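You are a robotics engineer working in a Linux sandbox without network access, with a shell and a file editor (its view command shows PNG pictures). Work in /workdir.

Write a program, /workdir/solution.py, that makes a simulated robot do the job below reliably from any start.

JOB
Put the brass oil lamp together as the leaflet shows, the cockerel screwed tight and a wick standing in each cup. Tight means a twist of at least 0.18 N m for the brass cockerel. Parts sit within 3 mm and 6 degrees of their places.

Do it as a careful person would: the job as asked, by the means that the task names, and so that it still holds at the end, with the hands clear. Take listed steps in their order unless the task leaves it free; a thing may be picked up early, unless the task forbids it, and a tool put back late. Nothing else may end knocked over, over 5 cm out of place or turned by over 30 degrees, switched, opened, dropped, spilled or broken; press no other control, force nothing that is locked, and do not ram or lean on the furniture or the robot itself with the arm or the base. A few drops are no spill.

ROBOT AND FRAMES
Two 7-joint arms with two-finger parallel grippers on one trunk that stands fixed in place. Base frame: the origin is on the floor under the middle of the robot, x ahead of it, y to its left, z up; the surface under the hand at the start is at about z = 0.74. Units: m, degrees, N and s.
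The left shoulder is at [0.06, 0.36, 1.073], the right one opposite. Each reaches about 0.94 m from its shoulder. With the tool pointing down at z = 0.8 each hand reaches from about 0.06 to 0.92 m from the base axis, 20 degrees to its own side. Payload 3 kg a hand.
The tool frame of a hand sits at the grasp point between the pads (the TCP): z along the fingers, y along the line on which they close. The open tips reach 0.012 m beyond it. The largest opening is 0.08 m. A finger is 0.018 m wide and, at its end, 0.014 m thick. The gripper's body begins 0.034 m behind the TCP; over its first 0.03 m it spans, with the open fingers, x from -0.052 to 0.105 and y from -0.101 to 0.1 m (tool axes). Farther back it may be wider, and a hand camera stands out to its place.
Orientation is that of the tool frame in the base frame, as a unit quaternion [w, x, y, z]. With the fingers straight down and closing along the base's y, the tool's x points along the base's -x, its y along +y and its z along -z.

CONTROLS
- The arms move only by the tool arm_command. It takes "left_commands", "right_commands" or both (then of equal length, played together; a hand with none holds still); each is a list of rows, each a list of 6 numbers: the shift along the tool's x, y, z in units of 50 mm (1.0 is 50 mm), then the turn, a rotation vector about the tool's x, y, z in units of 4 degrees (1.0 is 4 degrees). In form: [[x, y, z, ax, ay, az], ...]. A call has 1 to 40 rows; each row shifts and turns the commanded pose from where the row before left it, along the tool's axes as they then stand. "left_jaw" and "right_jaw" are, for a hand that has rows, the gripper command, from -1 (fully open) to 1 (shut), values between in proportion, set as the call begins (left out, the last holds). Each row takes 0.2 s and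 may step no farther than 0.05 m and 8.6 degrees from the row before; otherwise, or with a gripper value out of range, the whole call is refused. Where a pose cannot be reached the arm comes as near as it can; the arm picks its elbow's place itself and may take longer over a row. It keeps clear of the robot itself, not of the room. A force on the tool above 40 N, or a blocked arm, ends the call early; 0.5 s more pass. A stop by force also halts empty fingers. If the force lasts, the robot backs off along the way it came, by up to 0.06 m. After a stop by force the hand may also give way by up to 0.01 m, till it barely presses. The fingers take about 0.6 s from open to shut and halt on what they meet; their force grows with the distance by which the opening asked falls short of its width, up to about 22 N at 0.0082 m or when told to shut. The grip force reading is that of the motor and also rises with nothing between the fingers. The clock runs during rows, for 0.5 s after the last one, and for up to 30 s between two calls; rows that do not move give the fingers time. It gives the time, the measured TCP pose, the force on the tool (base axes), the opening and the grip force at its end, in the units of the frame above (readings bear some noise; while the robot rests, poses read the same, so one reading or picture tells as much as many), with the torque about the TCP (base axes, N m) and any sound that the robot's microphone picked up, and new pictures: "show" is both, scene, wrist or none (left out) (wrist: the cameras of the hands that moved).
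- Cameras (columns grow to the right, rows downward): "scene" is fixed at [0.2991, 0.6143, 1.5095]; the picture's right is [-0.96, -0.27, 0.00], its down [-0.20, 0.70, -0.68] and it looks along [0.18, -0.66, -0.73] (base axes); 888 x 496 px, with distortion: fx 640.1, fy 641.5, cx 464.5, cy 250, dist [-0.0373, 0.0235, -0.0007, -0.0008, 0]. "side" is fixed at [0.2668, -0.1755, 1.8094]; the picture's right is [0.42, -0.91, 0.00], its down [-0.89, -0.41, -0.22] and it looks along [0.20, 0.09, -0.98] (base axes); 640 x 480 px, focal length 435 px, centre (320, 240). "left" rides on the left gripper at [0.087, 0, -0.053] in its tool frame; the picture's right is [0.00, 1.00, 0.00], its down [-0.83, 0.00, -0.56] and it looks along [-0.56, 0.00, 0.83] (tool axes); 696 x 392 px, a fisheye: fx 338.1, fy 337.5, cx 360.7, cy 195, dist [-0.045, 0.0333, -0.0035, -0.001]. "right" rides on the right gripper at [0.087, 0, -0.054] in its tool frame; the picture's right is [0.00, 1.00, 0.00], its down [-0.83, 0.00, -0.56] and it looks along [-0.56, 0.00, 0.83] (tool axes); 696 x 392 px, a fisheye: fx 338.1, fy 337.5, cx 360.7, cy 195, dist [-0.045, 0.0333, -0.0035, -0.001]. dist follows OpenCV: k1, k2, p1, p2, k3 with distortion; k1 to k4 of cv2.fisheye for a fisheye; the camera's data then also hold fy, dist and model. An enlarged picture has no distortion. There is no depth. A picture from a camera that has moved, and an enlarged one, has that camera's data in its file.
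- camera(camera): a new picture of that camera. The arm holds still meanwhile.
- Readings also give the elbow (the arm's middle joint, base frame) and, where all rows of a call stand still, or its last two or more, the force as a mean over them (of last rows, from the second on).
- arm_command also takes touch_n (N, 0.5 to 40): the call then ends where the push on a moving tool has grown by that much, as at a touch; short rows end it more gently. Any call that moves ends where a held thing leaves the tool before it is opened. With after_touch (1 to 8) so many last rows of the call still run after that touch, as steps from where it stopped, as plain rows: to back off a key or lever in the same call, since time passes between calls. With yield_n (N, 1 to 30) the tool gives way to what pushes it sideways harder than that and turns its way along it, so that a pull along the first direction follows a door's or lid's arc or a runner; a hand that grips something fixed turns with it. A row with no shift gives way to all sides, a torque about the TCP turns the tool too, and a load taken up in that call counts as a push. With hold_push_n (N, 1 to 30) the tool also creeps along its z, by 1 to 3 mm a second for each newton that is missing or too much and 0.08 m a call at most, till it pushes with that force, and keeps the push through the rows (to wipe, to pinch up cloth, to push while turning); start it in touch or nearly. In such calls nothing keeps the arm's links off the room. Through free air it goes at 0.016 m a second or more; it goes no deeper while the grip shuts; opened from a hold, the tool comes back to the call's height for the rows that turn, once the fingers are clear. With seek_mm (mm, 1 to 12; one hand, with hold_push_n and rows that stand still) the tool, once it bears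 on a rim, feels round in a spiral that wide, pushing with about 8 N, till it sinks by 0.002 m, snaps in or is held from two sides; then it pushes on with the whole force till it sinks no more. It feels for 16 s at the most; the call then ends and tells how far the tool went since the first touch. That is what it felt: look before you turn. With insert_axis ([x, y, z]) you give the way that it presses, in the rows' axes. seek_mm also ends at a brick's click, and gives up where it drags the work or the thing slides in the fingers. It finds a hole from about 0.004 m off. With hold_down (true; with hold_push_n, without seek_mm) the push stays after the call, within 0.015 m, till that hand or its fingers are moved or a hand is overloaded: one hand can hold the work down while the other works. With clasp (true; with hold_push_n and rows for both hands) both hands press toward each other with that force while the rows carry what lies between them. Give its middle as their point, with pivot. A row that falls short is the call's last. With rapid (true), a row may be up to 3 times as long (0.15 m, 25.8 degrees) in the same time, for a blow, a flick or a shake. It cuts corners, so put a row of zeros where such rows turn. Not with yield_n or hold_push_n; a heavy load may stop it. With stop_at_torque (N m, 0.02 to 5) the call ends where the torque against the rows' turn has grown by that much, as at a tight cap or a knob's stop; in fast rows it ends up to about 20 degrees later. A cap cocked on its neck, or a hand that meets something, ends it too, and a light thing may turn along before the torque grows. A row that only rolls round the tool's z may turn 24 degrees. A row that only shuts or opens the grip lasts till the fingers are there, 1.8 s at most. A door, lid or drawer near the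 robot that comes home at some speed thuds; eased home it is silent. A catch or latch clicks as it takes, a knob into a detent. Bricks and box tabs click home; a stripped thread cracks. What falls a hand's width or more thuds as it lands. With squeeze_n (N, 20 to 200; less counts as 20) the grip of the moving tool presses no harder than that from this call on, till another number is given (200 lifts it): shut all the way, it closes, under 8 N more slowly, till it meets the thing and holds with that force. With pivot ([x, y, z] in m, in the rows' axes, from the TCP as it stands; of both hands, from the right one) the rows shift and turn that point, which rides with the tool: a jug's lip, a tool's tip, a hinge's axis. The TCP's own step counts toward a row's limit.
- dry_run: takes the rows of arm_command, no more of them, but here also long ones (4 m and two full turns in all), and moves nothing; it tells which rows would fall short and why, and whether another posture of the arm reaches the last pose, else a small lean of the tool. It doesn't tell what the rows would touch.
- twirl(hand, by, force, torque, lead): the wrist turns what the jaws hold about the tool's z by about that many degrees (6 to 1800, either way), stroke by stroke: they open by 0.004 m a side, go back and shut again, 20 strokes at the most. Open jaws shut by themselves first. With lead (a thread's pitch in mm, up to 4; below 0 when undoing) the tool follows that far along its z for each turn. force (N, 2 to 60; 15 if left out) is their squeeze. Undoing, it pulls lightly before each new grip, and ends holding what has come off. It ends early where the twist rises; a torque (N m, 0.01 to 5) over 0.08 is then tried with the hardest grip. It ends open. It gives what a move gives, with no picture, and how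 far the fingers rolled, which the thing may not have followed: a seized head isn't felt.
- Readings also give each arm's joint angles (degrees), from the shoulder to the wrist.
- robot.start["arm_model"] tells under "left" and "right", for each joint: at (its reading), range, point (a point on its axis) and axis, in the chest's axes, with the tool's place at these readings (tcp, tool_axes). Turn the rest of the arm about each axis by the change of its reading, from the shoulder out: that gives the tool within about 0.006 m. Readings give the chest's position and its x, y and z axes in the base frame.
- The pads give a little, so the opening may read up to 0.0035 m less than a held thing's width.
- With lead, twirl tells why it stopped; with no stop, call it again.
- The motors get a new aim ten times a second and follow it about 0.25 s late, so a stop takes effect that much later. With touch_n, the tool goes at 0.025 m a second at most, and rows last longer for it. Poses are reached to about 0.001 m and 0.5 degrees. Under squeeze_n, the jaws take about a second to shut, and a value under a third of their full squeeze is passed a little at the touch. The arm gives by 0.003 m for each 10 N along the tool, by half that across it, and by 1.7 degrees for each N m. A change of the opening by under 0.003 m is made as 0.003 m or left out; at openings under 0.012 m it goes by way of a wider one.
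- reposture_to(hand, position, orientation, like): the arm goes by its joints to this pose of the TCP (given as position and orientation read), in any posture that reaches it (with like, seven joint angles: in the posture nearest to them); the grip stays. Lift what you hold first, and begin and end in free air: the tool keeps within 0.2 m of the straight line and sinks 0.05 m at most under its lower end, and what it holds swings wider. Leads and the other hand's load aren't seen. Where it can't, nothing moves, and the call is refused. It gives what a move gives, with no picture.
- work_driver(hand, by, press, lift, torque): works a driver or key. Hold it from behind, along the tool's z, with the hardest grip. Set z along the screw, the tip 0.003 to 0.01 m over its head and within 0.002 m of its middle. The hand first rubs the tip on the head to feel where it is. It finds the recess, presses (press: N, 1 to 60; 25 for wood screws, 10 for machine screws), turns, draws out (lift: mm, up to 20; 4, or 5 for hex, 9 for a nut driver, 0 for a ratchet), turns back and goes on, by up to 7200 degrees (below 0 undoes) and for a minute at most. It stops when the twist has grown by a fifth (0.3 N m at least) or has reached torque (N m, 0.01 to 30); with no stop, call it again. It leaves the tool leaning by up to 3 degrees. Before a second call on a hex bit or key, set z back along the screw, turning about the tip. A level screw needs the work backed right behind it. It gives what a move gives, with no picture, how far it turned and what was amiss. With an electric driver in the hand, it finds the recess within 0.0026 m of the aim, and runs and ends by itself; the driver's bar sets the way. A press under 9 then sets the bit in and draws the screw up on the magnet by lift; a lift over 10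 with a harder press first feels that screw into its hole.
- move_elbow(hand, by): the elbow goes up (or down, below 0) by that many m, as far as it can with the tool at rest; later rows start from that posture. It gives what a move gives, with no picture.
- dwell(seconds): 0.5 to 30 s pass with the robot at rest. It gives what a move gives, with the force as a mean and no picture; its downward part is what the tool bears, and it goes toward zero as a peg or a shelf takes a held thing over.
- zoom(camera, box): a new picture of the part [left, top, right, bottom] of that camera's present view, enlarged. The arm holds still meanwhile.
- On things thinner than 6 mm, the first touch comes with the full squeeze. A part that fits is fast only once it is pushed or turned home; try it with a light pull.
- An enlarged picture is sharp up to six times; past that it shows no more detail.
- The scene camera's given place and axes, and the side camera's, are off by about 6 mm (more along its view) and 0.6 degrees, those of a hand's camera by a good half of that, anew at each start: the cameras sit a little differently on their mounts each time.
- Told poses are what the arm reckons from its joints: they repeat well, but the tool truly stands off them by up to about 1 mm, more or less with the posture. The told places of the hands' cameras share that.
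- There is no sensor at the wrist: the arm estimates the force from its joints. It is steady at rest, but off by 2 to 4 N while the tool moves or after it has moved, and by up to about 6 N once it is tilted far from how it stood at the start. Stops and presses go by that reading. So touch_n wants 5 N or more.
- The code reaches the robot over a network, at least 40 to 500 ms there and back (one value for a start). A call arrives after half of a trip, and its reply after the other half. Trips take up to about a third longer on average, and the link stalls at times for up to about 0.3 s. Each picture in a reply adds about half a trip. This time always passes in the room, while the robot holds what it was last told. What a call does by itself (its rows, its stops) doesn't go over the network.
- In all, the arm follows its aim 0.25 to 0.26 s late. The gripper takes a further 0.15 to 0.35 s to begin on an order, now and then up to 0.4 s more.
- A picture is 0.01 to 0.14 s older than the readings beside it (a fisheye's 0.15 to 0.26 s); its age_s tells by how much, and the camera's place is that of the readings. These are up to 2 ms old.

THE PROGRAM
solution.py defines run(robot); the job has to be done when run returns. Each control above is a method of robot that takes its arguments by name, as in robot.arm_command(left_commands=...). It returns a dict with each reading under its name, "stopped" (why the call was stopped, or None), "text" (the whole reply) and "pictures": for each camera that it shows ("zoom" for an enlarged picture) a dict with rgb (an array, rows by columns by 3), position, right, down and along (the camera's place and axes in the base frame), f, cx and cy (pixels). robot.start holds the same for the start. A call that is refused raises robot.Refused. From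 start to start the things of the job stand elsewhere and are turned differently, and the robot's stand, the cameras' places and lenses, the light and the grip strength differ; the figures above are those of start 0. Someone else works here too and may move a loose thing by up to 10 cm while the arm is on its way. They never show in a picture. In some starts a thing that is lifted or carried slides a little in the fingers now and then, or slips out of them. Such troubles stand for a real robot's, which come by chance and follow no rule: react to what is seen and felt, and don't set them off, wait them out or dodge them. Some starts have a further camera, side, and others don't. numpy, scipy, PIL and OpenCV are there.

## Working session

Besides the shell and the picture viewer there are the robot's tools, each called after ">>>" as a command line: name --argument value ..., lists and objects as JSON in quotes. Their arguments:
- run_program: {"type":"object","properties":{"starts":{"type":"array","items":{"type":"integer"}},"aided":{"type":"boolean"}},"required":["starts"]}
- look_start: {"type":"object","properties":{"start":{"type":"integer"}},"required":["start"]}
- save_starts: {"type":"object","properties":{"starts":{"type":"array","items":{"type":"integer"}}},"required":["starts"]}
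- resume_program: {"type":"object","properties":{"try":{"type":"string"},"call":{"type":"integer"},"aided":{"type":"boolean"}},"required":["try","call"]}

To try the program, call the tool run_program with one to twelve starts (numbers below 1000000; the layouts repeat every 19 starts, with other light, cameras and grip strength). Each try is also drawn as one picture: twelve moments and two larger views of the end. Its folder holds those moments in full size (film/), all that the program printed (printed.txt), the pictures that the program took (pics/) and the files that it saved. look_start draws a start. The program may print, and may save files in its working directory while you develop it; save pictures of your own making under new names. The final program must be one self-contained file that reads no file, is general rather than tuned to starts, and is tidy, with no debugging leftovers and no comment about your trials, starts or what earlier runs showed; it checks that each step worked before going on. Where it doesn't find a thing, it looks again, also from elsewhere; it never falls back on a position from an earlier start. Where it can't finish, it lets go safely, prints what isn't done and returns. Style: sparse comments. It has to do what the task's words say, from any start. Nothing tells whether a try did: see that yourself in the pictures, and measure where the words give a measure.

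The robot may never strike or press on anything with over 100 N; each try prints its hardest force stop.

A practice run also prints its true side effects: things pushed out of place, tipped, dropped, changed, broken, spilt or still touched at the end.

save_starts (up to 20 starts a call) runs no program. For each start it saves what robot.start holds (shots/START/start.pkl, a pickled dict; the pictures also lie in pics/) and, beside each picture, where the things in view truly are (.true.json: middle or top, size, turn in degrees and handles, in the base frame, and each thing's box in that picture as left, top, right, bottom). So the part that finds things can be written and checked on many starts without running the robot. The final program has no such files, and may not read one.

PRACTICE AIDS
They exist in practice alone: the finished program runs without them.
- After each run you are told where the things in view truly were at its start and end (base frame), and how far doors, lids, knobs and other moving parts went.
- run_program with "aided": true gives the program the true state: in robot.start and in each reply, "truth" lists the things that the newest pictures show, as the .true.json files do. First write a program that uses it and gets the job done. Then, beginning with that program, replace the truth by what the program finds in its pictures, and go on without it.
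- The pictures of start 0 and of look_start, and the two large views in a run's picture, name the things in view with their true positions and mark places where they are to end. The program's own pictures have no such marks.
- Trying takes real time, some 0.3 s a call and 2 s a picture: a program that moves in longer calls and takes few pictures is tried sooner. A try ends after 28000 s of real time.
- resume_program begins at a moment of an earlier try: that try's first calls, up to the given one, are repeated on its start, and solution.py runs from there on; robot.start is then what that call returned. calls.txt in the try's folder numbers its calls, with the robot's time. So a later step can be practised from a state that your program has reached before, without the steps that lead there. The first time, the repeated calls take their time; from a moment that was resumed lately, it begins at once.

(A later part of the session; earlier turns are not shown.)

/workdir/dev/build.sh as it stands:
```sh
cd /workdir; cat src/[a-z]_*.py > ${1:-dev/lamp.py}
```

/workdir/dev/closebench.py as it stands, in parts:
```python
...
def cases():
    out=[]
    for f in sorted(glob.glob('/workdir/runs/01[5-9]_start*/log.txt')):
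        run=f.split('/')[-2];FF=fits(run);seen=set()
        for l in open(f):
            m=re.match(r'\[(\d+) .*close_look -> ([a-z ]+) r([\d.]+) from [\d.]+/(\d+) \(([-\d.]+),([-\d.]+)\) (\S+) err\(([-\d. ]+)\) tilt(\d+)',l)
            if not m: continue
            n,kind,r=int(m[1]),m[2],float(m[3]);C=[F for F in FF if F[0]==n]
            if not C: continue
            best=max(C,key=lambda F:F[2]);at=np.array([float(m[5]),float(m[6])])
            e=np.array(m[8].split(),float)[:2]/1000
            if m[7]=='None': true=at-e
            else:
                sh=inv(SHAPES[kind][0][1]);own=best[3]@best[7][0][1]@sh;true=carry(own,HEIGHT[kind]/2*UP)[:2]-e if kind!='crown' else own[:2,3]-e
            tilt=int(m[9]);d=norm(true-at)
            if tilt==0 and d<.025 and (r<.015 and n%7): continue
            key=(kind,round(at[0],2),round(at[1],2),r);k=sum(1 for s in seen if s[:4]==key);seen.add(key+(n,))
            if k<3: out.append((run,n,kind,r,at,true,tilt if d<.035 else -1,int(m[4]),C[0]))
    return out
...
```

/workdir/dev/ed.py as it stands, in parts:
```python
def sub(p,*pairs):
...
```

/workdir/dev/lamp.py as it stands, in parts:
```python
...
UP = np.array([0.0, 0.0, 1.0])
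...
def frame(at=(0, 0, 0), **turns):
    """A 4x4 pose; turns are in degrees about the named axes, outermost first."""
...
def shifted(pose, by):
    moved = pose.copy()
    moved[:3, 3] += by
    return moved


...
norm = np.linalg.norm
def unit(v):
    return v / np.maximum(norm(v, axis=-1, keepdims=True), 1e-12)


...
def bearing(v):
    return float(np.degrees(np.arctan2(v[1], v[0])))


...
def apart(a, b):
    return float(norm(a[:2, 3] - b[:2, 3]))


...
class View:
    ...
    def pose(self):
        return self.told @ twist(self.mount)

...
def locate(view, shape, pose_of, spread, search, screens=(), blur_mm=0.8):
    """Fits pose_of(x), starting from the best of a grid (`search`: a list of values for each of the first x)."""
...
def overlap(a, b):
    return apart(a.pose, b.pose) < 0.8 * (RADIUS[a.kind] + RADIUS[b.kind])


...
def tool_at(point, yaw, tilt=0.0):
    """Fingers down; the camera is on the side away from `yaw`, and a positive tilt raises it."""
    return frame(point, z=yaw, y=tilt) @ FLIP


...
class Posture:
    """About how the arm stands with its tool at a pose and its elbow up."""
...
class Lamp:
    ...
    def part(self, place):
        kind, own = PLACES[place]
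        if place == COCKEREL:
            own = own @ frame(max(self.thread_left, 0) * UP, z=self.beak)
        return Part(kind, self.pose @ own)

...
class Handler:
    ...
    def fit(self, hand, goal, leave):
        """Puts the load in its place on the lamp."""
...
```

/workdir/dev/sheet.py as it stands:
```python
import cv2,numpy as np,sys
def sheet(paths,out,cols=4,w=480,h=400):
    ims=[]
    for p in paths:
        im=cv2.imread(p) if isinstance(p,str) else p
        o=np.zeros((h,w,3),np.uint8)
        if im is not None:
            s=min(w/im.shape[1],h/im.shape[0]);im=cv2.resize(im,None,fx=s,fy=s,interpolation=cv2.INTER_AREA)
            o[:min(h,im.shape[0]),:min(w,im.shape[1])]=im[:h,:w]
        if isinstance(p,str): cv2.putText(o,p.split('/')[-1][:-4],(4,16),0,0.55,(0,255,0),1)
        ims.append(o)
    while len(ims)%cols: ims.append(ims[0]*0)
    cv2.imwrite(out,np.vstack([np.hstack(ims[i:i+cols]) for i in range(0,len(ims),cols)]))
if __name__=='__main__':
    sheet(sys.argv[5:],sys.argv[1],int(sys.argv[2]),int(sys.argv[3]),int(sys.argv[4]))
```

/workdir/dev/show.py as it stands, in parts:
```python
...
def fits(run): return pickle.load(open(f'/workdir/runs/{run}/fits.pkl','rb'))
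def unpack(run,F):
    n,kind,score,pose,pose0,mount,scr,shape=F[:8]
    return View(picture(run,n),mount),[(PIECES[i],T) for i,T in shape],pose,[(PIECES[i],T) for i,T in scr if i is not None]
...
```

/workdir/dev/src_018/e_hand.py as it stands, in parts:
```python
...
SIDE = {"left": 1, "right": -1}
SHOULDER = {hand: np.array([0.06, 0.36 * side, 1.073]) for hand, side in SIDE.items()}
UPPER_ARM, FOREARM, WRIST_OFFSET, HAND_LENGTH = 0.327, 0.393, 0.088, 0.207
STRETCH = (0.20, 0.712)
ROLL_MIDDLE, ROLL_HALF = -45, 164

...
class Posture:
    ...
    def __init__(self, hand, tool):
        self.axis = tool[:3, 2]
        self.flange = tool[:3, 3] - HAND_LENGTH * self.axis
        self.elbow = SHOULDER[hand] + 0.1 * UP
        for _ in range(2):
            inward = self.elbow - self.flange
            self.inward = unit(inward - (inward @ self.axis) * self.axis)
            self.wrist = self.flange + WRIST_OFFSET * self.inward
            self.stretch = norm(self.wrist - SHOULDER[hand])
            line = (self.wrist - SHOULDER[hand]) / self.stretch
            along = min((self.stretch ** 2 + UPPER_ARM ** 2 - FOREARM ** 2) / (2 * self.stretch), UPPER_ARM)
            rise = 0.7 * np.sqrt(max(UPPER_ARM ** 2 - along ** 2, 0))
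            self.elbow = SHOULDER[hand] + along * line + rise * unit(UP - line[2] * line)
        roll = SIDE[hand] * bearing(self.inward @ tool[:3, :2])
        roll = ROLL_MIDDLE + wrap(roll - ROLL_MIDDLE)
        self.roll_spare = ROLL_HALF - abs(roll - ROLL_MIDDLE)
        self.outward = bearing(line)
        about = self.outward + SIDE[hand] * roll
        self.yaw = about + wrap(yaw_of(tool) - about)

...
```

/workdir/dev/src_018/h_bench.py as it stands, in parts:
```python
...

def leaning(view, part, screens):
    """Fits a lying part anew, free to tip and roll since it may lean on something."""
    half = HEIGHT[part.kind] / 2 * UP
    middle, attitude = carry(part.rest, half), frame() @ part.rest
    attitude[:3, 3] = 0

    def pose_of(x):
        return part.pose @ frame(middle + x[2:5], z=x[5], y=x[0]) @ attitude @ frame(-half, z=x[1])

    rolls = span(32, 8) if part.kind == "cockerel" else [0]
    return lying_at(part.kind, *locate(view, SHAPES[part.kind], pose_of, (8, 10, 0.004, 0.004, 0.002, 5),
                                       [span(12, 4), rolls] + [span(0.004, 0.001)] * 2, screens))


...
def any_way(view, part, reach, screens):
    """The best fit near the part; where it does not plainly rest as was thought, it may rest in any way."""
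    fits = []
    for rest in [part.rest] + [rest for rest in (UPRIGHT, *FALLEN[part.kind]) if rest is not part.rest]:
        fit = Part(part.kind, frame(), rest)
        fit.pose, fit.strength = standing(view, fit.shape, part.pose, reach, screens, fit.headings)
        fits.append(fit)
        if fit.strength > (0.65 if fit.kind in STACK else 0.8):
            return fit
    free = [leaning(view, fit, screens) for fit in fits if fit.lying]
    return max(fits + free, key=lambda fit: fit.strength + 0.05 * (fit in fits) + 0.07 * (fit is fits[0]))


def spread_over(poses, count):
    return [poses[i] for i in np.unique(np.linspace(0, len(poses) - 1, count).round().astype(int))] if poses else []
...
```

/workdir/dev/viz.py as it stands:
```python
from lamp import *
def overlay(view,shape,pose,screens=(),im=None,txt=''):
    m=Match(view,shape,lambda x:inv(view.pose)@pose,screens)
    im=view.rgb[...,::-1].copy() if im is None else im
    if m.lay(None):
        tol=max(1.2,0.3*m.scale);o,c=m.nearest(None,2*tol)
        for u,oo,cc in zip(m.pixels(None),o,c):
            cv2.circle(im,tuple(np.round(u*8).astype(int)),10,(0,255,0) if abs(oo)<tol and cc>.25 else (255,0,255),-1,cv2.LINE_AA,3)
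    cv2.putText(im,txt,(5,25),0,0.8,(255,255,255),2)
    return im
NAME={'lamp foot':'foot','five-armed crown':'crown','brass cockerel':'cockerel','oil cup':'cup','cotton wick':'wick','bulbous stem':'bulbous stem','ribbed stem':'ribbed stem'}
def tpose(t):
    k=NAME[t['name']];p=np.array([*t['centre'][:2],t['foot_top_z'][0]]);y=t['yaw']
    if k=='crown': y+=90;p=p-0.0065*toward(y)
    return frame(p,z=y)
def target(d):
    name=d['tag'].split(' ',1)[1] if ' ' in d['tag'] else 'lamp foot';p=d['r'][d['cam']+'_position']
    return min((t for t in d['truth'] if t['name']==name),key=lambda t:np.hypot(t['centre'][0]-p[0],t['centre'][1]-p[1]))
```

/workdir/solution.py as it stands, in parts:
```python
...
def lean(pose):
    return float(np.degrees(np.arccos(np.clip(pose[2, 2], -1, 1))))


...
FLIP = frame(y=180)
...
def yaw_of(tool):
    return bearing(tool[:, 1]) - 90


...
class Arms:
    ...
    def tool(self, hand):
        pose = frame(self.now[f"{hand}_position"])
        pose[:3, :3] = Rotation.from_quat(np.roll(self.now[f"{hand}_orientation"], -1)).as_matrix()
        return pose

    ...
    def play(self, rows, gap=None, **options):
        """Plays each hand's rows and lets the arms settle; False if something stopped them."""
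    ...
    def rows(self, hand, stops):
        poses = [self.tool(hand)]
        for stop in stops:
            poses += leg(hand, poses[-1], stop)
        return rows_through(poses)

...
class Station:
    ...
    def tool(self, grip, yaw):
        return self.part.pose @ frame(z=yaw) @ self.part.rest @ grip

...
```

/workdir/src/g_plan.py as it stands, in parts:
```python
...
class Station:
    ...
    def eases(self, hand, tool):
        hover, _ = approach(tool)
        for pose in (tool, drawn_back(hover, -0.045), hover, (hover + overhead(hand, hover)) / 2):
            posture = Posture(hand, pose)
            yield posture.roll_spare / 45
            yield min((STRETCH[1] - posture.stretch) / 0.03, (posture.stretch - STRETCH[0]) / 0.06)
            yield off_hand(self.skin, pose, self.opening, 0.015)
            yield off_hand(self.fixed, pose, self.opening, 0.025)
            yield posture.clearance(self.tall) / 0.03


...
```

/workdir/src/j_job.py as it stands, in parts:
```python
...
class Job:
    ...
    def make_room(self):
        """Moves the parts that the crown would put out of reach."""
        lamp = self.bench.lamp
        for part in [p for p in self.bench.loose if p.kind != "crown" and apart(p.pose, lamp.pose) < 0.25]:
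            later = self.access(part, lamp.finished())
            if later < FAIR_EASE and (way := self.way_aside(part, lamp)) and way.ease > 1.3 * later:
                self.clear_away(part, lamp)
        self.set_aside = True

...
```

```bash
cd /workdir; python3 - <<'E'
import sys; sys.path.insert(0,'dev')
from ed import sub
sub('src/h_bench.py',('def leaning(view, part, screens):','def leaning(view, part, screens, roll=0):'),('frame(-half, z=x[1])','frame(-half, z=roll + x[1])'),
('''    free = [leaning(view, fit, screens) for fit in fits if fit.lying]
''','''    free = [leaning(view, fit, screens) for fit in fits if fit.lying]
    if part.kind == "cockerel":
        best = max(free, key=lambda fit: fit.strength)
        free += [leaning(view, best, screens, roll) for roll in range(60, 360, 60)]
'''))
sub('src/j_job.py',('''        lamp = self.bench.lamp
        near = [p for p in self.bench.loose if p is not part and apart(p.pose, part.pose) < 0.13]
''','''        lamp = self.bench.lamp
        near = [p for p in self.bench.loose if p is not part and apart(p.pose, part.pose) < 0.13
                and sum(p.kind == other.kind and overlap(p, other) for other in self.bench.doubted) < 2]
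'''))
E
sh dev/build.sh; sed -i 's/01\[5-9\]_start/0[12][15-9]_start/' dev/closebench.py; sed -i "s#runs/0\[12\]\[15-9\]_start\*#runs/021_start*#" dev/closebench.py; OMP_NUM_THREADS=1 timeout 500 python3 dev/closebench.py cock | cut -c1-400
show() { n=$(grep -n "$2" runs/021_start$1/log.txt | sed -n "${3}p" | cut -d: -f1); sed -n "$((n-$4)),$((n+$5))p" runs/021_start$1/log.txt | grep -v -E 'elbow|still_there' | cut -c1-215; echo; }
show 101 'cup does not go' 1 8 0; show 103 'stem does not go' 1 9 0; show 103 'cup does not go' 1 7 0
```

```text
('cock', 0) 2.4s .77
('cock', 75) 21.0s .31/102!6mm[102:326] .33/102!7mm[102:277] .43/89 .45/102!8mm[102:237] .53!4mm[102:375] .63/76 .64
('cock', 91) 20.7s .53/92 .69/92
('cock', 102) 17.9s .56 .57 .61 .62 .62 .64 .65 .69 .70 .72 .73 .73
[327 571s]    fit cup/44 s=0.33 d(-10.8 2.6) turn 83.1 err(-11.8 2.2 -0.0) tilt0 1.8s
[327 571s]    fit cup/18 s=0.36 d(-0.0 2.3) turn 179.5 err(-1.0 1.9 -0.0) tilt0 1.9s
[327 571s]    close_look -> cup r0.012 from 1.10/0 (0.506,-0.158) 0.77/0 err(-3.6 1.5 -0.0) tilt0 3.8s
[331 580s]    grasp -> gap 0.0432 off(-0.3 0.5 -0.4) grip 33.8 0.1s
[335 586s]    load cup True took d(-0.6 0.1 -1.9) sw 0.0 err(-3.5 1.7 1.9) tilt1 | s=0.64 d(-0.6 0.1 -1.9) sw 0.0 | s=0.80 d(-1.9 -0.2 -1.0) sw 0.2
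[336 586s]    fit crown s=0.70 d(-1.5 -0.1) turn 0.0 err(-1.2 0.2 0.0) tilt0 0.1s
[338 589s]    arm left {'touch_n': 7} [0.4929, 0.0702, 0.8694] F [0.6, 1.2, 2.9] Mz 0.07 gap 0.0429 the force on the tool changed by as much  
[339 590s] SETBACK the cup does not go down

[199 356s]    way_aside -> ribbed stem [ 0.45 -0.  ] (1.2, array([ 0.45, -0.  ])) 0.4s
[201 356s] take ribbed stem left ease 1.20 (0.448 -0.002 0.756 y-150 t50) -> place None (0.454 -0.004 0.758 y-45 t-34)
[204 364s]    fit ribbed stem/180 s=0.79 d(-0.3 -0.0) turn 0.0 err(0.1 0.6 0.0) tilt180 0.1s
[204 364s]    close_look -> ribbed stem r0.012 from 1.09/180 (0.450,-0.000) 0.79/180 err(0.1 0.6 0.0) tilt180 0.1s
[208 372s]    grasp -> gap 0.026 off(0.7 0.4 0.2) grip 37.6 0.1s
[213 383s]    TRUTH new ribbed stem [0.417, 0.033, 0.841] tilt 96 [0.824, 0.859]
[213 383s]    load ribbed stem True took d(0.1 0.5 0.2) sw 0.0 err(-14.1 15.1 19.3) tilt96 | s=0.49 d(0.1 0.5 0.2) sw 0.0 | s=0.87 d(1.9 0.6 -1.4) sw 1.6
[216 388s] SETBACK the ribbed stem does not go down

[756 1522s]    fit cup/180 s=0.82 d(-0.2 -1.0) turn 0.0 err(0.4 0.6 0.0) tilt180 0.1s
[756 1522s]    close_look -> cup r0.012 from 1.00/180 (0.548,-0.189) 0.82/180 err(0.4 0.6 0.0) tilt180 0.1s
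[760 1529s]    grasp -> gap 0.0421 off(-0.5 0.2 -0.4) grip 36.4 0.1s
[765 1540s]    TRUTH new oil cup [0.424, 0.045, 0.844] tilt 92 [0.818, 0.871]
[765 1540s]    load cup True took d(0.2 -0.2 0.2) sw 0.0 err(-5.5 10.3 26.2) tilt92 | s=0.67 d(0.2 -0.2 0.2) sw 0.0 | s=0.93 d(1.2 -0.2 -0.4) sw 1.1
[768 1544s] SETBACK the cup does not go down
```

```bash
cd /workdir; show() { n=$(grep -n "$2" runs/021_start$1/log.txt | sed -n "${3}p" | cut -d: -f1); sed -n "$((n-$4)),$((n+$5))p" runs/021_start$1/log.txt | grep -v -E 'still_there' | cut -c1-215; echo; }
show 104 'fell short' 1 10 16; show 104 'fell short' 2 6 4; grep -B4 'SETBACK the cup is not where' runs/021_start105/log.txt | grep -E 'take|close_look' | cut -c1-170
```

```text
[763 1354s]    fit wick/108 s=0.91 d(-2.7 -7.0) turn -119.6 err(-0.5 -0.8 11.0) tilt108 1.4s
[763 1354s]    close_look -> wick r0.012 from 0.78/0 (0.512,-0.084) 0.91/108 err(-0.5 -0.8 11.0) tilt108 1.4s
[763 1354s]    way_aside -> wick [0.428 0.025] (1.2, array([0.45, 0.03])) 0.3s
[766 1361s] take wick left ease 1.20 (0.427 0.026 0.756 y-66 t50) -> place None (0.443 0.037 0.758 y-45 t-34)
[769 1368s]    fit wick/108 s=0.96 d(-0.5 -0.6) turn -0.2 err(-0.8 -0.7 9.0) tilt108 1.3s
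[769 1368s]    close_look -> wick r0.012 from 0.80/108 (0.428,0.025) 0.96/108 err(-0.8 -0.7 9.0) tilt108 1.4s
[773 1374s]    grasp -> gap 0.016 off(0.2 0.2 0.2) grip 40.1 0.1s
[777 1383s]    TRUTH new cotton wick [0.419, 0.063, 0.843] tilt 24 [0.823, 0.863]
[777 1383s]    load wick True took d(0.6 0.7 0.9) sw 0.0 err(-6.1 6.0 3.9) tilt24 | s=0.86 d(0.6 0.7 0.9) sw 0.0 | s=0.84 d(0.1 0.7 1.3) sw 0.2
[778 1385s] SETBACK the left arm fell short
[787 1397s]    elbow left [0.0419, 0.4451, 1.388] 
[789 1399s]    TRUTH new cotton wick [0.425, 0.071, 0.841] tilt 24 [0.821, 0.861]
[789 1399s]    load wick True took d(-0.9 0.1 0.1) sw 0.6 err(-2.1 6.5 7.5) tilt24 | s=0.51 d(2.5 0.2 3.8) sw 0.0 | s=0.88 d(-0.9 0.1 0.1) sw 0.6
[792 1403s] SETBACK the wick does not go down
[802 1415s]    TRUTH new cotton wick [0.44, 0.071, 0.846] tilt 24 [0.826, 0.866]
[802 1415s]    load wick True took d(0.0 0.4 0.0) sw 0.0 err(-2.3 9.0 2.0) tilt24 | s=0.83 d(0.0 0.4 0.0) sw 0.0 | s=0.83 d(-0.3 0.4 0.2) sw 0.1
[804 1419s]    lower -> off(-0.7 0.1 0.1) F [3.5, 0.3, 2.0] gap 0.016 0.0s
[806 1422s]    stand -> [0.448 0.037] 0.2s
[808 1426s]    TRUTH new cotton wick [0.449, 0.035, 0.757] tilt 0 [0.74, 0.774]
[822 1444s]    fit lamp s=0.51 d(-0.4 2.5) turn -0.3 err(0.2 -0.5 -0.0) tilt0 1.8s
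[822 1444s]    find_loose -> missing [] wic:1.07(0.447,0.035) wic:0.78(0.513,-0.084) 0.1s
[822 1444s]    best_way -> 1.07 0.1s
[824 1444s] take wick left ease 1.07 (0.447 0.035 0.772 y-45 t-30) -> place 10 (0.716 0.067 0.888 y-99 t-30)
[827 1451s]    fit wick s=0.89 d(-1.6 3.0) turn 0.0 err(-3.2 2.9 0.0) tilt0 0.1s
[827 1451s]    close_look -> wick r0.012 from 1.07/0 (0.447,0.035) 0.89/0 err(-3.2 2.9 0.0) tilt0 0.1s

[863 1515s]    TRUTH new cotton wick [0.417, 0.034, 0.845] tilt 21 [0.825, 0.866]
[863 1515s]    load wick True took d(0.4 -0.1 0.6) sw 0.0 err(-5.3 4.4 2.6) tilt21 | s=0.60 d(0.4 -0.1 0.6) sw 0.0 | s=0.34 d(4.1 -0.3 3.4) sw 0.2
[866 1519s] SETBACK the wick does not go down
[875 1531s]    elbow left [0.0661, 0.438, 1.3899] 
[877 1534s]    TRUTH new cotton wick [0.425, 0.042, 0.84] tilt 22 [0.82, 0.861]
[877 1534s]    load wick True took d(0.2 -0.1 0.4) sw 0.0 err(-1.6 5.6 7.3) tilt22 | s=0.72 d(0.2 -0.1 0.4) sw 0.0 | s=0.66 d(-0.3 -0.1 2.2) sw 5.1
[878 1535s] SETBACK the left arm fell short
[888 1547s]    TRUTH new cotton wick [0.438, 0.045, 0.846] tilt 21 [0.826, 0.867]
[888 1547s]    load wick True took d(-0.2 0.2 -0.2) sw 0.0 err(-2.4 7.5 2.3) tilt21 | s=0.75 d(-0.2 0.2 -0.2) sw 0.0 | s=0.42 d(3.6 0.3 3.3) sw 2.2
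[890 1551s]    lower -> off(0.2 0.6 -0.2) F [2.6, 0.0, 2.2] gap 0.016 0.0s
[892 1553s]    stand -> [0.449 0.007] 0.2s

[541 975s]    close_look -> cup r0.012 from 1.08/0 (0.837,-0.075) None err(-2.3 0.4 0.0) tilt0 4.5s
[629 1128s]    close_look -> cup r0.012 from 0.98/0 (0.837,-0.075) None err(-2.1 -0.4 0.0) tilt0 4.5s
```

```bash
cd /workdir; cat > dev/bend.py <<'E'
import sys,re,glob; sys.path.insert(0,'/workdir/dev')
from lamp import *
R=[]
def bend(h,T):
    P=Posture(h,T); return np.degrees(np.arccos(unit(P.wrist-P.elbow)@P.axis))
for f in sorted(glob.glob('runs/01[6-9]_start*/log.txt')+glob.glob('runs/021_start*/log.txt')):
    L=open(f).read().split('\n')
    for i,l in enumerate(L):
        m=re.search(r' take ([a-z ]+) (left|right) ease \S+ \((\S+) (\S+) (\S+) y(\S+) t(\S+)\) -> place (\S+) \((\S+) (\S+) (\S+) y(\S+) t(\S+)\)',l)
        if not m: continue
        a=tool_at([float(m[k]) for k in (3,4,5)],float(m[6]),float(m[7])); b=tool_at([float(m[k]) for k in (9,10,11)],float(m[12]),float(m[13]))
        grasped=False; res='ok'; touched=False
        for k in L[i+1:i+60]:
            if ' take ' in k: break
            if 'grasp ->' in k: grasped=True
            if "touch_n" in k: touched=True
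            if 'SETBACK' in k:
                if 'fell short' in k or (('go down' in k or 'in the way' in k) and not touched): res='SHORT'
                else: res='other'
                break
        if grasped or res=='SHORT': R.append((bend(m[2],a),'ok' if grasped else res,m[2],m[6],m[7],f[5:-8]))
        if grasped and res!='other': R.append((bend(m[2],b),res,m[2],m[12],m[13],f[5:-8]))
R.sort()
print(len(R)); print(*[f"{r[0]:.0f}{'!' if r[1]=='SHORT' else ''}" for r in R[:70]]); print([(round(r[0]),)+r[2:] for r in R if r[1]=='SHORT'])
print(np.percentile([r[0] for r in R],[5,10,25,50]))
E
OMP_NUM_THREADS=1 python3 dev/bend.py
```

```text
1367
0 0 1 1 1 1 1 2 2 2 2 2 3 3 3 3 3 3 3 3 3 3 3 3 3 3! 3 3 3 4! 4 4 4 4 4 4 4 4! 5 5 5 5! 5 5! 6! 6 6 6 6 6 6 6 6 6 6 6 6 6 6 6 6 6 6 6 6 6 6 6 6 6
[(3, 'right', '60', '-39', '016_start64'), (4, 'left', '-45', '-34', '021_start104'), (4, 'right', '60', '-33', '016_start62'), (5, 'right', '60', '-35', '019_start65'), (5, 'right', '45', '-39', '016_start62'), (6, 'left', '-45', '-36', '016_start59'), (7, 'left', '-60', '-38', '021_start103'), (8, 'left', '-45', '-34', '021_start104'), (10, 'left', '-45', '-34', '021_start103'), (21, 'left', '-195', '52', '016_start60'), (42, 'left', '-180', '56', '019_start67')]
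[ 6.42123093  9.92608377 25.29058485 41.72485911]
```

```bash
cd /workdir; sed -i 's/P=Posture(h,T); return .*/P=Posture(h,T); return np.degrees(np.arctan2((P.elbow-P.wrist)@P.inward,(P.wrist-P.elbow)@P.axis))/' dev/bend.py; OMP_NUM_THREADS=1 python3 dev/bend.py; sed -n 774,779p runs/021_start104/calls.txt; sh dev/build.sh solution.py; cat >> solution.py <<'E'


def run(robot):
    a = Arms(robot); h = 'left'
    def st(tag):
        T = a.tool(h); print(tag, T[:3, 3].round(3), round(yaw_of(T)), round(lean(T @ FLIP)), a.now[h + '_joint angles'], a.now[h + '_elbow'], a.now['time'], a.now['stopped'])
    st('start')
    for z in (0.785, 0.785, 0.77):
        a.play({h: a.rows(h, [tool_at((0.443, 0.037, z), -45, -34)])}); st('go'); print([l for l in a.now['text'].split('\n') if ':' not in l[:22]][:2])
E
```

```text
1367
-9 -9! -9 -8 -8 -8 -8 -8 -8 -8 -7! -5! -5! -5 -5 -4 -4 -4! -3! -2 -2 -2 -2 -1 -1 -1 -1 -1 -1 -0 -0 -0 -0 0 0 0 0 0 1 1 1 1 1 2! 2 3 3 3 3 3 3 3 3 4 4 5 5 5! 5 5 5 5 5 5 5 5 5 5 6 6
[(-9, 'left', '-45', '-34', '021_start103'), (-7, 'left', '-45', '-34', '021_start104'), (-5, 'right', '45', '-39', '016_start62'), (-5, 'left', '-45', '-36', '016_start59'), (-4, 'left', '-45', '-34', '021_start104'), (-3, 'right', '60', '-33', '016_start62'), (2, 'right', '60', '-39', '016_start64'), (5, 'right', '60', '-35', '019_start65'), (7, 'left', '-60', '-38', '021_start103'), (20, 'left', '-195', '52', '016_start60'), (42, 'left', '-180', '56', '019_start67')]
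[ 5.659573    9.72319578 25.26091896 41.72070343]
774 1375.5 s arm_command
775 1380.0 s arm_command
776 1383.2 s arm_command
777 1383.4 s zoom
778 1384.8 s arm_command
779 1386.5 s arm_command
```

>>> resume_program --try "021_start104" --call 776

```text
start 104: the program ran to its end; ended at 1386 s after 3 calls; force stops 0; side effects: lamp wick3 is still touched; picture: runs/022_start104/film.png
truly, at the start (base frame, m): lamp foot middle [0.752, 0.021, 0.831], turned 170.0 degrees; bulbous stem middle [0.665, 0.156, 0.768], turned -8.0 degrees; five-armed crown middle [0.765, 0.306, 0.751], turned -179.0 degrees; ribbed stem middle [0.495, 0.28, 0.761], turned 159.0 degrees; oil cup middle [0.63, 0.239, 0.751], turned -172.0 degrees; cotton wick middle [0.693, -0.102, 0.757], turned -173.0 degrees; oil cup middle [0.783, -0.111, 0.751], turned 149.0 degrees; cotton wick middle [0.539, -0.047, 0.757], turned 167.0 degrees; oil cup middle [0.474, 0.156, 0.751], turned -49.0 degrees; cotton wick middle [0.751, -0.196, 0.757], turned -131.0 degrees; oil cup middle [0.469, 0.067, 0.751], turned -114.0 degrees; cotton wick middle [0.76, 0.194, 0.757], turned 47.0 degrees; oil cup middle [0.511, -0.116, 0.751], turned 169.0 degrees; cotton wick middle [0.572, -0.21, 0.757], turned 93.0 degrees; brass cockerel middle [0.638, 0.338, 0.774], turned 0.0 degrees; biscuit middle [0.609, -0.339, 0.756], turned -90.0 degrees
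truly, at the end (base frame, m): lamp foot middle [0.662, 0.029, 0.831], turned 169.0 degrees; bulbous stem middle [0.663, 0.029, 0.818], turned -163.0 degrees; five-armed crown middle [0.667, 0.026, 0.857], turned -126.0 degrees; ribbed stem middle [0.662, 0.029, 0.889], turned 147.0 degrees; oil cup middle [0.596, 0.029, 0.856], turned -137.0 degrees; cotton wick middle [0.51, -0.09, 0.746], turned 133.0 degrees; oil cup middle [0.642, -0.034, 0.856], turned 176.0 degrees; cotton wick middle [0.643, 0.092, 0.873], turned 110.0 degrees; oil cup middle [0.715, 0.068, 0.856], turned -149.0 degrees; cotton wick middle [0.642, -0.034, 0.873], turned -14.0 degrees; oil cup middle [0.715, -0.009, 0.856], turned -46.0 degrees; cotton wick middle [0.436, 0.048, 0.816], turned 31.0 degrees; oil cup middle [0.643, 0.092, 0.856], turned -180.0 degrees; cotton wick middle [0.598, 0.03, 0.873], turned 162.0 degrees; brass cockerel middle [0.662, 0.03, 0.944], turned -47.0 degrees; red box inner wall middle [0.451, -0.62, 0.741], turned to 0.0 degrees (shut 90.0, open 0.0)
truly, parts that move: red box left front ear turns from 90 (shut) to 0 (open) degrees: -0 at the start, -0 to -0 on the way, -0 at the end; red box inner wall turns from 90 (shut) to 0 (open) degrees: 0 at the start, 0 to 0 on the way, 0 at the end
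start [0.411 0.07  0.843] -45 34 [33.7, 18.0, 2.2, 160.7, -8.4, -32.4, -1.0] [0.2051, 0.2599, 1.348] 1383.2 None
go [0.417 0.063 0.832] -45 34 [24.4, 21.6, 13.4, 158.4, -0.7, -32.9, -8.9] [0.2259, 0.2639, 1.3369] 1384.3 None
['left hand out of reach, approached as far as the arm can: row 1 (row 1: joint 6 at its end (1 is at the shoulder); short by 0.022 m and 0.0 degrees)', "left joints allow a turn about the tool's z of: [210.0, -130.0]"]
go [0.424 0.057 0.822] -45 33 [24.8, 23.9, 13.1, 156.2, -0.4, -32.6, -9.3] [0.2349, 0.258, 1.3288] 1385.2 None
['left hand out of reach, approached as far as the arm can: row 1 (row 1: joint 6 at its end (1 is at the shoulder); short by 0.016 m and 0.0 degrees)', "left joints allow a turn about the tool's z of: [210.0, -130.0]"]
go [0.428 0.055 0.816] -45 33 [25.1, 25.5, 12.8, 155.1, -0.2, -33.0, -9.6] [0.241, 0.255, 1.3241] 1386.0 None
['left hand out of reach, approached as far as the arm can: row 1 (row 1: joint 6 at its end (1 is at the shoulder); short by 0.023 m and 1.0 degrees)', "left joints allow a turn about the tool's z of: [210.0, -140.0]"]
```

```bash
cd /workdir; python3 - <<'E'
import sys; sys.path.insert(0,'dev')
from ed import sub
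sub('src/e_hand.py',('ROLL_MIDDLE, ROLL_HALF = -45, 164','ROLL_MIDDLE, ROLL_HALF, BACKWARD_BEND = -45, 164, 21'),
('''            rise = 0.7 * np.sqrt(max(UPPER_ARM ** 2 - along ** 2, 0))
            self.elbow = SHOULDER[hand] + along * line + rise * unit(UP - line[2] * line)
''','''            rise = np.sqrt(max(UPPER_ARM ** 2 - along ** 2, 0)) * unit(UP - line[2] * line)
            self.elbow = SHOULDER[hand] + along * line + 0.7 * rise
        forearm = self.elbow + 0.3 * rise - self.wrist
        self.bend_spare = BACKWARD_BEND + bearing((-forearm @ self.axis, forearm @ self.inward))
'''))
E
sh dev/build.sh; sed -i 's/P=Posture(h,T); return .*/return min(Posture(h,X).bend_spare for X in (T,approach(T)[0],(approach(T)[0]+overhead(h,approach(T)[0]))\/2))/' dev/bend.py; OMP_NUM_THREADS=1 python3 dev/bend.py
```

```text
1367
3 3 4 4 4 4! 4 4! 4 4! 4 4 4 7 7 8 9 9! 9! 9 10 10 10 10 11 11 13 13 13 13 14 14 14 14 14 14 15! 15 15 15 15 15 16 16 17 17 17 17 17 18 18 18 18 19 19! 19 19 19 19 19 19 19 19 19 20 20 20 20 20 20
[(4, 'left', '-45', '-36', '016_start59'), (4, 'left', '-45', '-34', '021_start103'), (4, 'left', '-45', '-34', '021_start104'), (9, 'left', '-45', '-34', '021_start104'), (9, 'right', '60', '-33', '016_start62'), (15, 'right', '45', '-39', '016_start62'), (19, 'right', '60', '-39', '016_start64'), (26, 'right', '60', '-35', '019_start65'), (27, 'left', '-195', '52', '016_start60'), (27, 'left', '-60', '-38', '021_start103'), (65, 'left', '-180', '56', '019_start67')]
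[19.87869993 24.37781024 38.82458835 56.2720837 ]
```

```bash
cd /workdir; python3 - <<'E'
import sys; sys.path.insert(0,'dev')
from ed import sub
sub('src/e_hand.py',('ROLL_MIDDLE, ROLL_HALF, BACKWARD_BEND = -45, 164, 21','ROLL_MIDDLE, ROLL_HALF = -45, 164'),
(('            rise = np.sqrt(max(UPPER_ARM','        roll = SIDE[hand] * bearing'),'''            rise = 0.7 * np.sqrt(max(UPPER_ARM ** 2 - along ** 2, 0))
            self.elbow = SHOULDER[hand] + along * line + rise * unit(UP - line[2] * line)
        self.bend = bearing((self.elbow - self.wrist) @ np.c_[-self.axis, self.inward])
'''))
sub('src/g_plan.py',('''            yield posture.roll_spare / 45
''','''            yield min(posture.roll_spare / 45, 0.65 + posture.bend / 40)
'''))
E
sh dev/build.sh; sed -n '/^class Posture/,/def clearance/p' src/e_hand.py; OMP_NUM_THREADS=1 timeout 560 python3 dev/mock.py | cut -c1-190
```

```text
class Posture:
    """About how the arm stands with its tool at a pose and its elbow up."""

    def __init__(self, hand, tool):
        self.axis = tool[:3, 2]
        self.flange = tool[:3, 3] - HAND_LENGTH * self.axis
        self.elbow = SHOULDER[hand] + 0.1 * UP
        for _ in range(2):
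            inward = self.elbow - self.flange
            self.inward = unit(inward - (inward @ self.axis) * self.axis)
            self.wrist = self.flange + WRIST_OFFSET * self.inward
            self.stretch = norm(self.wrist - SHOULDER[hand])
            line = (self.wrist - SHOULDER[hand]) / self.stretch
            along = min((self.stretch ** 2 + UPPER_ARM ** 2 - FOREARM ** 2) / (2 * self.stretch), UPPER_ARM)
            rise = 0.7 * np.sqrt(max(UPPER_ARM ** 2 - along ** 2, 0))
            self.elbow = SHOULDER[hand] + along * line + rise * unit(UP - line[2] * line)
        self.bend = bearing((self.elbow - self.wrist) @ np.c_[-self.axis, self.inward])
        roll = SIDE[hand] * bearing(self.inward @ tool[:3, :2])
        roll = ROLL_MIDDLE + wrap(roll - ROLL_MIDDLE)
        self.roll_spare = ROLL_HALF - abs(roll - ROLL_MIDDLE)
        self.outward = bearing(line)
        about = self.outward + SIDE[hand] * roll
        self.yaw = about + wrap(yaw_of(tool) - about)

    def clearance(self, points):
0 ok 16s @[ 0.52 -0.01] bul crl ril cor cur.9 cur.9 cur.9 cul.9 cul.9 wir wil wil wil.8 wir.6
1 ok 18s @[0.56 0.04] bul [wicr0.5] crl ril cor cur.9 cul.9 cul.9 cul.9 cur.7 wil wir.9 wir.9 wil.8 [wicr0.7] wil.9
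2 ok 5s @[0.68 0.06] bul crl ril col cul.9 cul.9 cur.9 cul.7 cur.5 wil wir wir wil [wicr0.3] wir
3 ok 13s @[ 0.43 -0.03] bul crl ril col cur.9 cul.9 cur.9 cul.9 cur.9 wil wir wir.6 wir.6 wil.6
4 ok 8s @[0.71 0.11] bul crl ril col cur.9 cul.9 cul.9 cul.5 cur.5 wil wil wir wir wil.8
5 ok 10s @[0.56 0.09] bur.8 crl ril cor.9 cur.9 cur.9 cul.9 cul.9 cul.4 wir wil wir wil wir
6 ok 16s @[0.56 0.04] bul [wicl0.5] crl ril cor cul.9 cur.9 cul.9 cul.9 cur.9 wir wil wil.9 wir.8 wir.6
7 ok 27s @[0.63 0.03] <foot [ 0.66 -0.01]>[0.63 0.03]> bul [cupr0.5] crl ril col cul.9 cul.9 cur.9 cur.7 cul.6 wil wil wir wir wir
8 ok 11s @[ 0.67 -0.03] bul crl ril col cur.9 cur.9 cul.9 cur.7 cul.7 wir wil wir.9 wir.7 wir.4
9 ok 9s @[0.66 0.03] <foot [0.76 0.02]>[0.66 0.03]> bul crl ril col cur.9 cul.9 cur.9 cul.9 cur.7 wil wir wil wir wir.9
10 ok 29s @[0.6  0.03] <foot [0.63 0.02]>[0.6  0.03]> bul [cupr0.4] crl ril col cul.9 cur.9 cul.9 cul.9 cur.5 wil wir wir wil.6 wil.5
11 ok 13s @[0.64 0.13] bul [cupr0.6] [cocl0.6] crl ril col.3 cur.9 cul.9 cur.9 cul.9 cul.9 wil wir wil.9 wir.9 wil
12 ok 13s @[ 0.57 -0.02] bul crl ril col cur.9 cur.9 cul.9 cur.9 cul.8 wir wir wir wir.6 wir.5
13 ok 43s @[ 0.66 -0.  ] <foot [ 0.62 -0.05]>[ 0.66 -0.  ]> bul [cupr0.3] crl ril col cul.9 cul.9 cur.9 cul.7 cur.7 wil wir.9 wir wil wir.5
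14 ok 12s @[0.56 0.18] bur [cocl1.0] crl ril col cur.9 cul.9 cul.9 cur.9 cul.9 wil wir wir wil wir
15 ok 10s @[0.6  0.15] bul crl.9 [ribl1.0] ril col cur.9 cul.9 cur.9 cul.9 cul.9 wil wir wir wir [wicr0.3] wil.9
16 ok 12s @[0.5  0.01] bul crl ril cor cur.9 cul.9 cur.9 cul.9 cur.9 wir wil wil wil wir.7
17 ok 15s @[ 0.58 -0.08] bul [cupr0.9] crl rir col cur.9 cul.9 cul.9 cur.8 cur.4 wir wil wir wil wir.7
18 ok 10s @[0.64 0.06] bul crl ril col cur.9 cur.9 cur.9 cul.9 cul.9 wil wir wir wil wil
```

```bash
cd /workdir; grep -B12 'SETBACK the cup is not where' runs/021_start105/log.txt | grep -E ' take|fit cup s' | cut -c1-150; grep -B12 'SETBACK the cup does not' runs/021_start101/log.txt | grep -E ' take|fit cup s' | cut -c1-150; grep -h calibrate runs/021_start10[145]/log.txt | cut -c1-140; OMP_NUM_THREADS=1 python3 dev/show.py 021_start105 541:cup 629:cup 021_start101 327:cup
```

```text
[537 963s] take cup right ease 0.73 (0.837 -0.075 0.759 y30 t-18) -> place 8 (0.554 -0.018 0.864 y46 t-18)
[541 975s]    fit cup s=0.47 d(-0.9 -2.6) turn 0.0 err(-3.3 -2.1 0.0) tilt0 0.1s
[622 1114s]    fit cup s=0.91 d(-0.1 -0.0) turn 0.0 err(-0.3 2.0 0.0) tilt0 0.1s
[625 1119s] take cup right ease 0.43 (0.837 -0.075 0.759 y15 t-18) -> place 8 (0.553 -0.017 0.864 y46 t-18)
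[629 1128s]    fit cup s=0.47 d(-0.7 -1.3) turn 0.0 err(-2.9 -1.7 0.0) tilt0 0.1s
[324 563s] take cup left ease 1.13 (0.506 -0.158 0.759 y-30 t-18) -> place 7 (0.495 0.070 0.864 y-26 t-18)
[327 571s]    fit cup s=0.77 d(-2.6 2.0) turn 0.0 err(-3.6 1.5 -0.0) tilt0 0.1s
[25 35s]    calibrate -> left (-2.2 -1.0 -10.8) [0.25 0.07 0.17] err(-1.1 1.0 -0.0) tilt0 0.7s
[41 63s]    calibrate -> right (-3.0 0.5 4.8) [-0.17 -0.07 -0.07] err(-0.7 0.4 -0.0) tilt0 0.7s
[26 40s]    calibrate -> left (1.7 -0.9 2.5) [-0.25  0.17  0.27] err(0.6 -1.3 -0.0) tilt0 0.7s
[40 68s]    calibrate -> right (-3.4 -1.2 -0.6) [-0.27 -0.25 -0.09] err(0.4 0.3 -0.0) tilt0 0.7s
[25 40s]    calibrate -> left (-0.6 -3.9 0.4) [-0.1  -0.15  0.24] err(-0.9 0.4 0.0) tilt0 0.7s
[41 70s]    calibrate -> right (1.1 0.3 2.6) [-0.01  0.06 -0.66] err(-1.5 -0.5 0.0) tilt0 0.7s
```

View /workdir/dev/a.jpg

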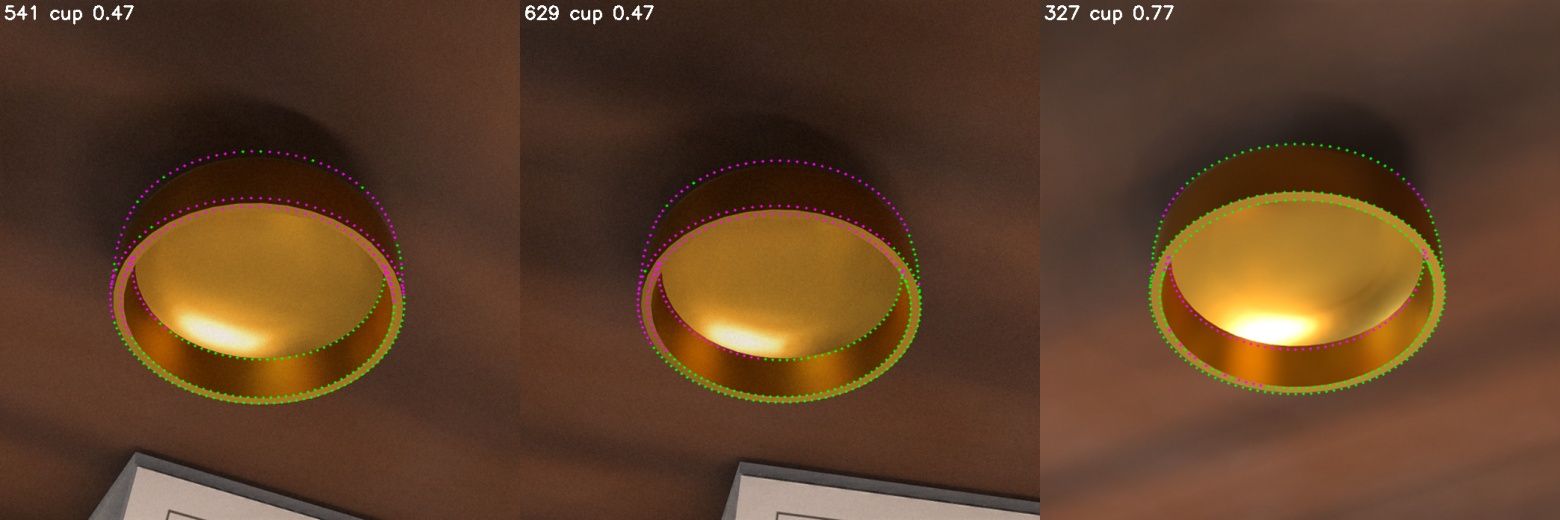

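```bash
cd /workdir; cat > dev/zfree.py <<'E'
from show import *
import re,collections
def cases(run):
    FF=fits(run); out=[]
    for l in open(f'/workdir/runs/{run}/log.txt'):
        m=re.match(r'\[(\d+) .*close_look -> (cup|wick|ribbed stem|bulbous stem) r0.012 from [\d.]+/0 .* tilt0 ',l)
        if m: out.append(int(m[1]))
    res=[]
    for l in open(f'/workdir/runs/{run}/log.txt'):
        m=re.match(r'\[(\d+) .* fit (cup|wick|ribbed stem|bulbous stem) s=(\S+) d.* err\(([-\d. ]+)\) tilt0',l)
        if not m or int(m[1]) not in out: continue
        n=int(m[1]); out.remove(n); e=np.array(m[4].split(),float)/1000
        if norm(e)>.008: continue
        F=[F for F in FF if F[0]==n][0]; view,shape,pose,scr=unpack(run,F); true=pose[:3,3]-e
        ray=unit((true-view.pose[:3,3])*[1,1,0]); row=[]
        for sz in (1e-5,.0003,.001,.003):
            T,s=locate(view,shape,lambda x:shifted(pose,x),(.012,.012,sz),[[0]],scr)
            d=(T[:3,3]-true)*1000; row.append((d@ray,d@np.cross(UP,ray),d[2],s))
        res.append((m[2],run,np.degrees(np.arccos(-unit(true-view.pose[:3,3])[2])),row))
    return res
if __name__=='__main__':
    from multiprocessing import Pool
    runs=[f.split('/')[-1] for f in sorted(glob.glob('/workdir/runs/018_*')+glob.glob('/workdir/runs/021_*'))]
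    with Pool(2) as P: R=sum(P.map(cases,runs),[])
    pickle.dump(R,open('/workdir/dev/zfree.pkl','wb'))
    for k in ('cup','wick','ribbed stem','bulbous stem'):
        A=np.array([r[3] for r in R if r[0]==k]); print(k,len(A))
        for i in range(4): print('  along mean %.1f sd %.1f max %.1f | across sd %.1f | z mean %.1f sd %.1f | score min %.2f p10 %.2f med %.2f'%(A[:,i,0].mean(),A[:,i,0].std(),abs(A[:,i,0]).max(),A[:,i,1].std(),A[:,i,2].mean(),A[:,i,2].std(),A[:,i,3].min(),np.percentile(A[:,i,3],10),np.median(A[:,i,3])))
E
cd dev; OMP_NUM_THREADS=1 timeout 560 python3 zfree.py
```

```text
cup 114
  along mean -0.8 sd 1.0 max 3.9 | across sd 0.6 | z mean -0.0 sd 0.0 | score min 0.47 p10 0.84 med 0.90
  along mean -0.7 sd 0.8 max 3.2 | across sd 0.6 | z mean -0.0 sd 0.3 | score min 0.74 p10 0.86 med 0.91
  along mean -0.7 sd 0.7 max 2.8 | across sd 0.6 | z mean -0.0 sd 0.5 | score min 0.81 p10 0.87 med 0.91
  along mean -0.7 sd 0.7 max 2.8 | across sd 0.6 | z mean -0.0 sd 0.5 | score min 0.81 p10 0.87 med 0.91
wick 110
  along mean -0.6 sd 1.1 max 4.3 | across sd 0.6 | z mean -0.0 sd 0.0 | score min 0.85 p10 0.92 med 0.97
  along mean -0.6 sd 1.1 max 4.3 | across sd 0.6 | z mean -0.0 sd 0.1 | score min 0.84 p10 0.92 med 0.97
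  along mean -0.4 sd 0.9 max 4.0 | across sd 0.6 | z mean -0.2 sd 0.3 | score min 0.89 p10 0.93 med 0.97
  along mean -0.3 sd 0.8 max 2.3 | across sd 0.6 | z mean -0.3 sd 0.5 | score min 0.89 p10 0.93 med 0.97
ribbed stem 26
  along mean -0.5 sd 0.6 max 1.5 | across sd 0.5 | z mean 0.0 sd 0.0 | score min 0.80 p10 0.83 med 0.87
  along mean -0.6 sd 0.6 max 1.6 | across sd 0.5 | z mean 0.2 sd 0.1 | score min 0.80 p10 0.84 med 0.87
  along mean -0.8 sd 0.6 max 1.7 | across sd 0.5 | z mean 0.6 sd 0.4 | score min 0.80 p10 0.85 med 0.87
  along mean -0.8 sd 0.6 max 1.7 | across sd 0.5 | z mean 0.7 sd 0.4 | score min 0.80 p10 0.85 med 0.87
bulbous stem 24
  along mean -0.4 sd 0.7 max 1.8 | across sd 0.5 | z mean 0.0 sd 0.0 | score min 0.81 p10 0.83 med 0.86
  along mean -0.6 sd 0.7 max 1.9 | across sd 0.5 | z mean 0.3 sd 0.1 | score min 0.84 p10 0.84 med 0.88
  along mean -0.8 sd 0.7 max 2.1 | across sd 0.5 | z mean 0.7 sd 0.5 | score min 0.83 p10 0.86 med 0.90
  along mean -0.9 sd 0.7 max 2.2 | across sd 0.5 | z mean 0.8 sd 0.5 | score min 0.84 p10 0.88 med 0.90
```

```bash
cd /workdir; cat > dev/zfree2.py <<'E'
from show import *
import re
def along(run,FF,n,e,which):
    F=[F for F in FF if F[0]==n][0]; view,shape,pose,scr=unpack(run,F); true=pose[:3,3]-e
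    ray=unit(view.pose[:3,2]*[1,1,0]); row=[]
    for sz in (1e-5,.001,.003):
        T,s=locate(view,shape,lambda x:shifted(pose,x),(.01,.01,sz),[[0]],scr); row.append(((T[:3,3]-true)@ray*1000,s))
    return row
def cases(run):
    FF=fits(run); res=[]; st=None
    for l in open(f'/workdir/runs/{run}/log.txt'):
        m=re.search(r' take (cup|wick) .* place (\d+)',l)
        if m: st=[m[1]]; continue
        if ' take ' in l or 'SETBACK' in l: st=None
        if not st: continue
        m=re.match(r'\[(\d+) .* fit (cup|wick|crown) s=(\S+) d.* err\(([-\d. ]+)\) tilt(\d)\b',l)
        if not m: continue
        e=np.array(m[4].split(),float)/1000; e[2]=0
        if len(st)==1 and m[2]==st[0]: st.append((int(m[1]),e))
        elif len(st)==2 and m[2]=={'cup':'crown','wick':'cup'}[st[0]] and int(m[1])>st[1][0]:
            if norm(e)<.008 and norm(st[1][1])<.008: res.append((st[0],along(run,FF,*st[1],0),along(run,FF,int(m[1]),e,0)))
            st=None
    return res
if __name__=='__main__':
    from multiprocessing import Pool
    runs=[f.split('/')[-1] for f in sorted(glob.glob('/workdir/runs/018_*')+glob.glob('/workdir/runs/021_*'))]
    with Pool(2) as P: R=sum(P.map(cases,runs),[])
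    for k in ('cup','wick'):
        A=np.array([r[1] for r in R if r[0]==k]);B=np.array([r[2] for r in R if r[0]==k]); print(k,len(A),'place scores min',B[:,:,1].min(0).round(2),'along mean',B[:,:,0].mean(0).round(2),'sd',B[:,:,0].std(0).round(2))
        for i,j in ((0,0),(2,0),(1,1),(2,1),(2,2)):
            d=B[:,j,0]-A[:,i,0]; print('  ',i,j,'mean %.2f sd %.2f max %.1f'%(d.mean(),d.std(),abs(d).max()))
E
cd dev; OMP_NUM_THREADS=1 timeout 560 python3 zfree2.py
```

```text
cup 96 place scores min [0.57 0.64 0.64] along mean [-0.54 -0.83 -0.89] sd [0.78 0.92 0.94]
   0 0 mean 0.22 sd 0.92 max 3.6
   2 0 mean 0.20 sd 0.79 max 3.5
   1 1 mean -0.09 sd 0.96 max 3.4
   2 1 mean -0.10 sd 0.96 max 3.4
   2 2 mean -0.15 sd 0.98 max 3.4
wick 93 place scores min [0.74 0.8  0.8 ] along mean [-0.72 -0.62 -0.62] sd [0.68 0.66 0.66]
   0 0 mean -0.06 sd 1.03 max 3.9
   2 0 mean -0.31 sd 0.74 max 2.6
   1 1 mean -0.13 sd 0.87 max 4.3
   2 1 mean -0.22 sd 0.73 max 2.1
   2 2 mean -0.22 sd 0.73 max 2.1
```

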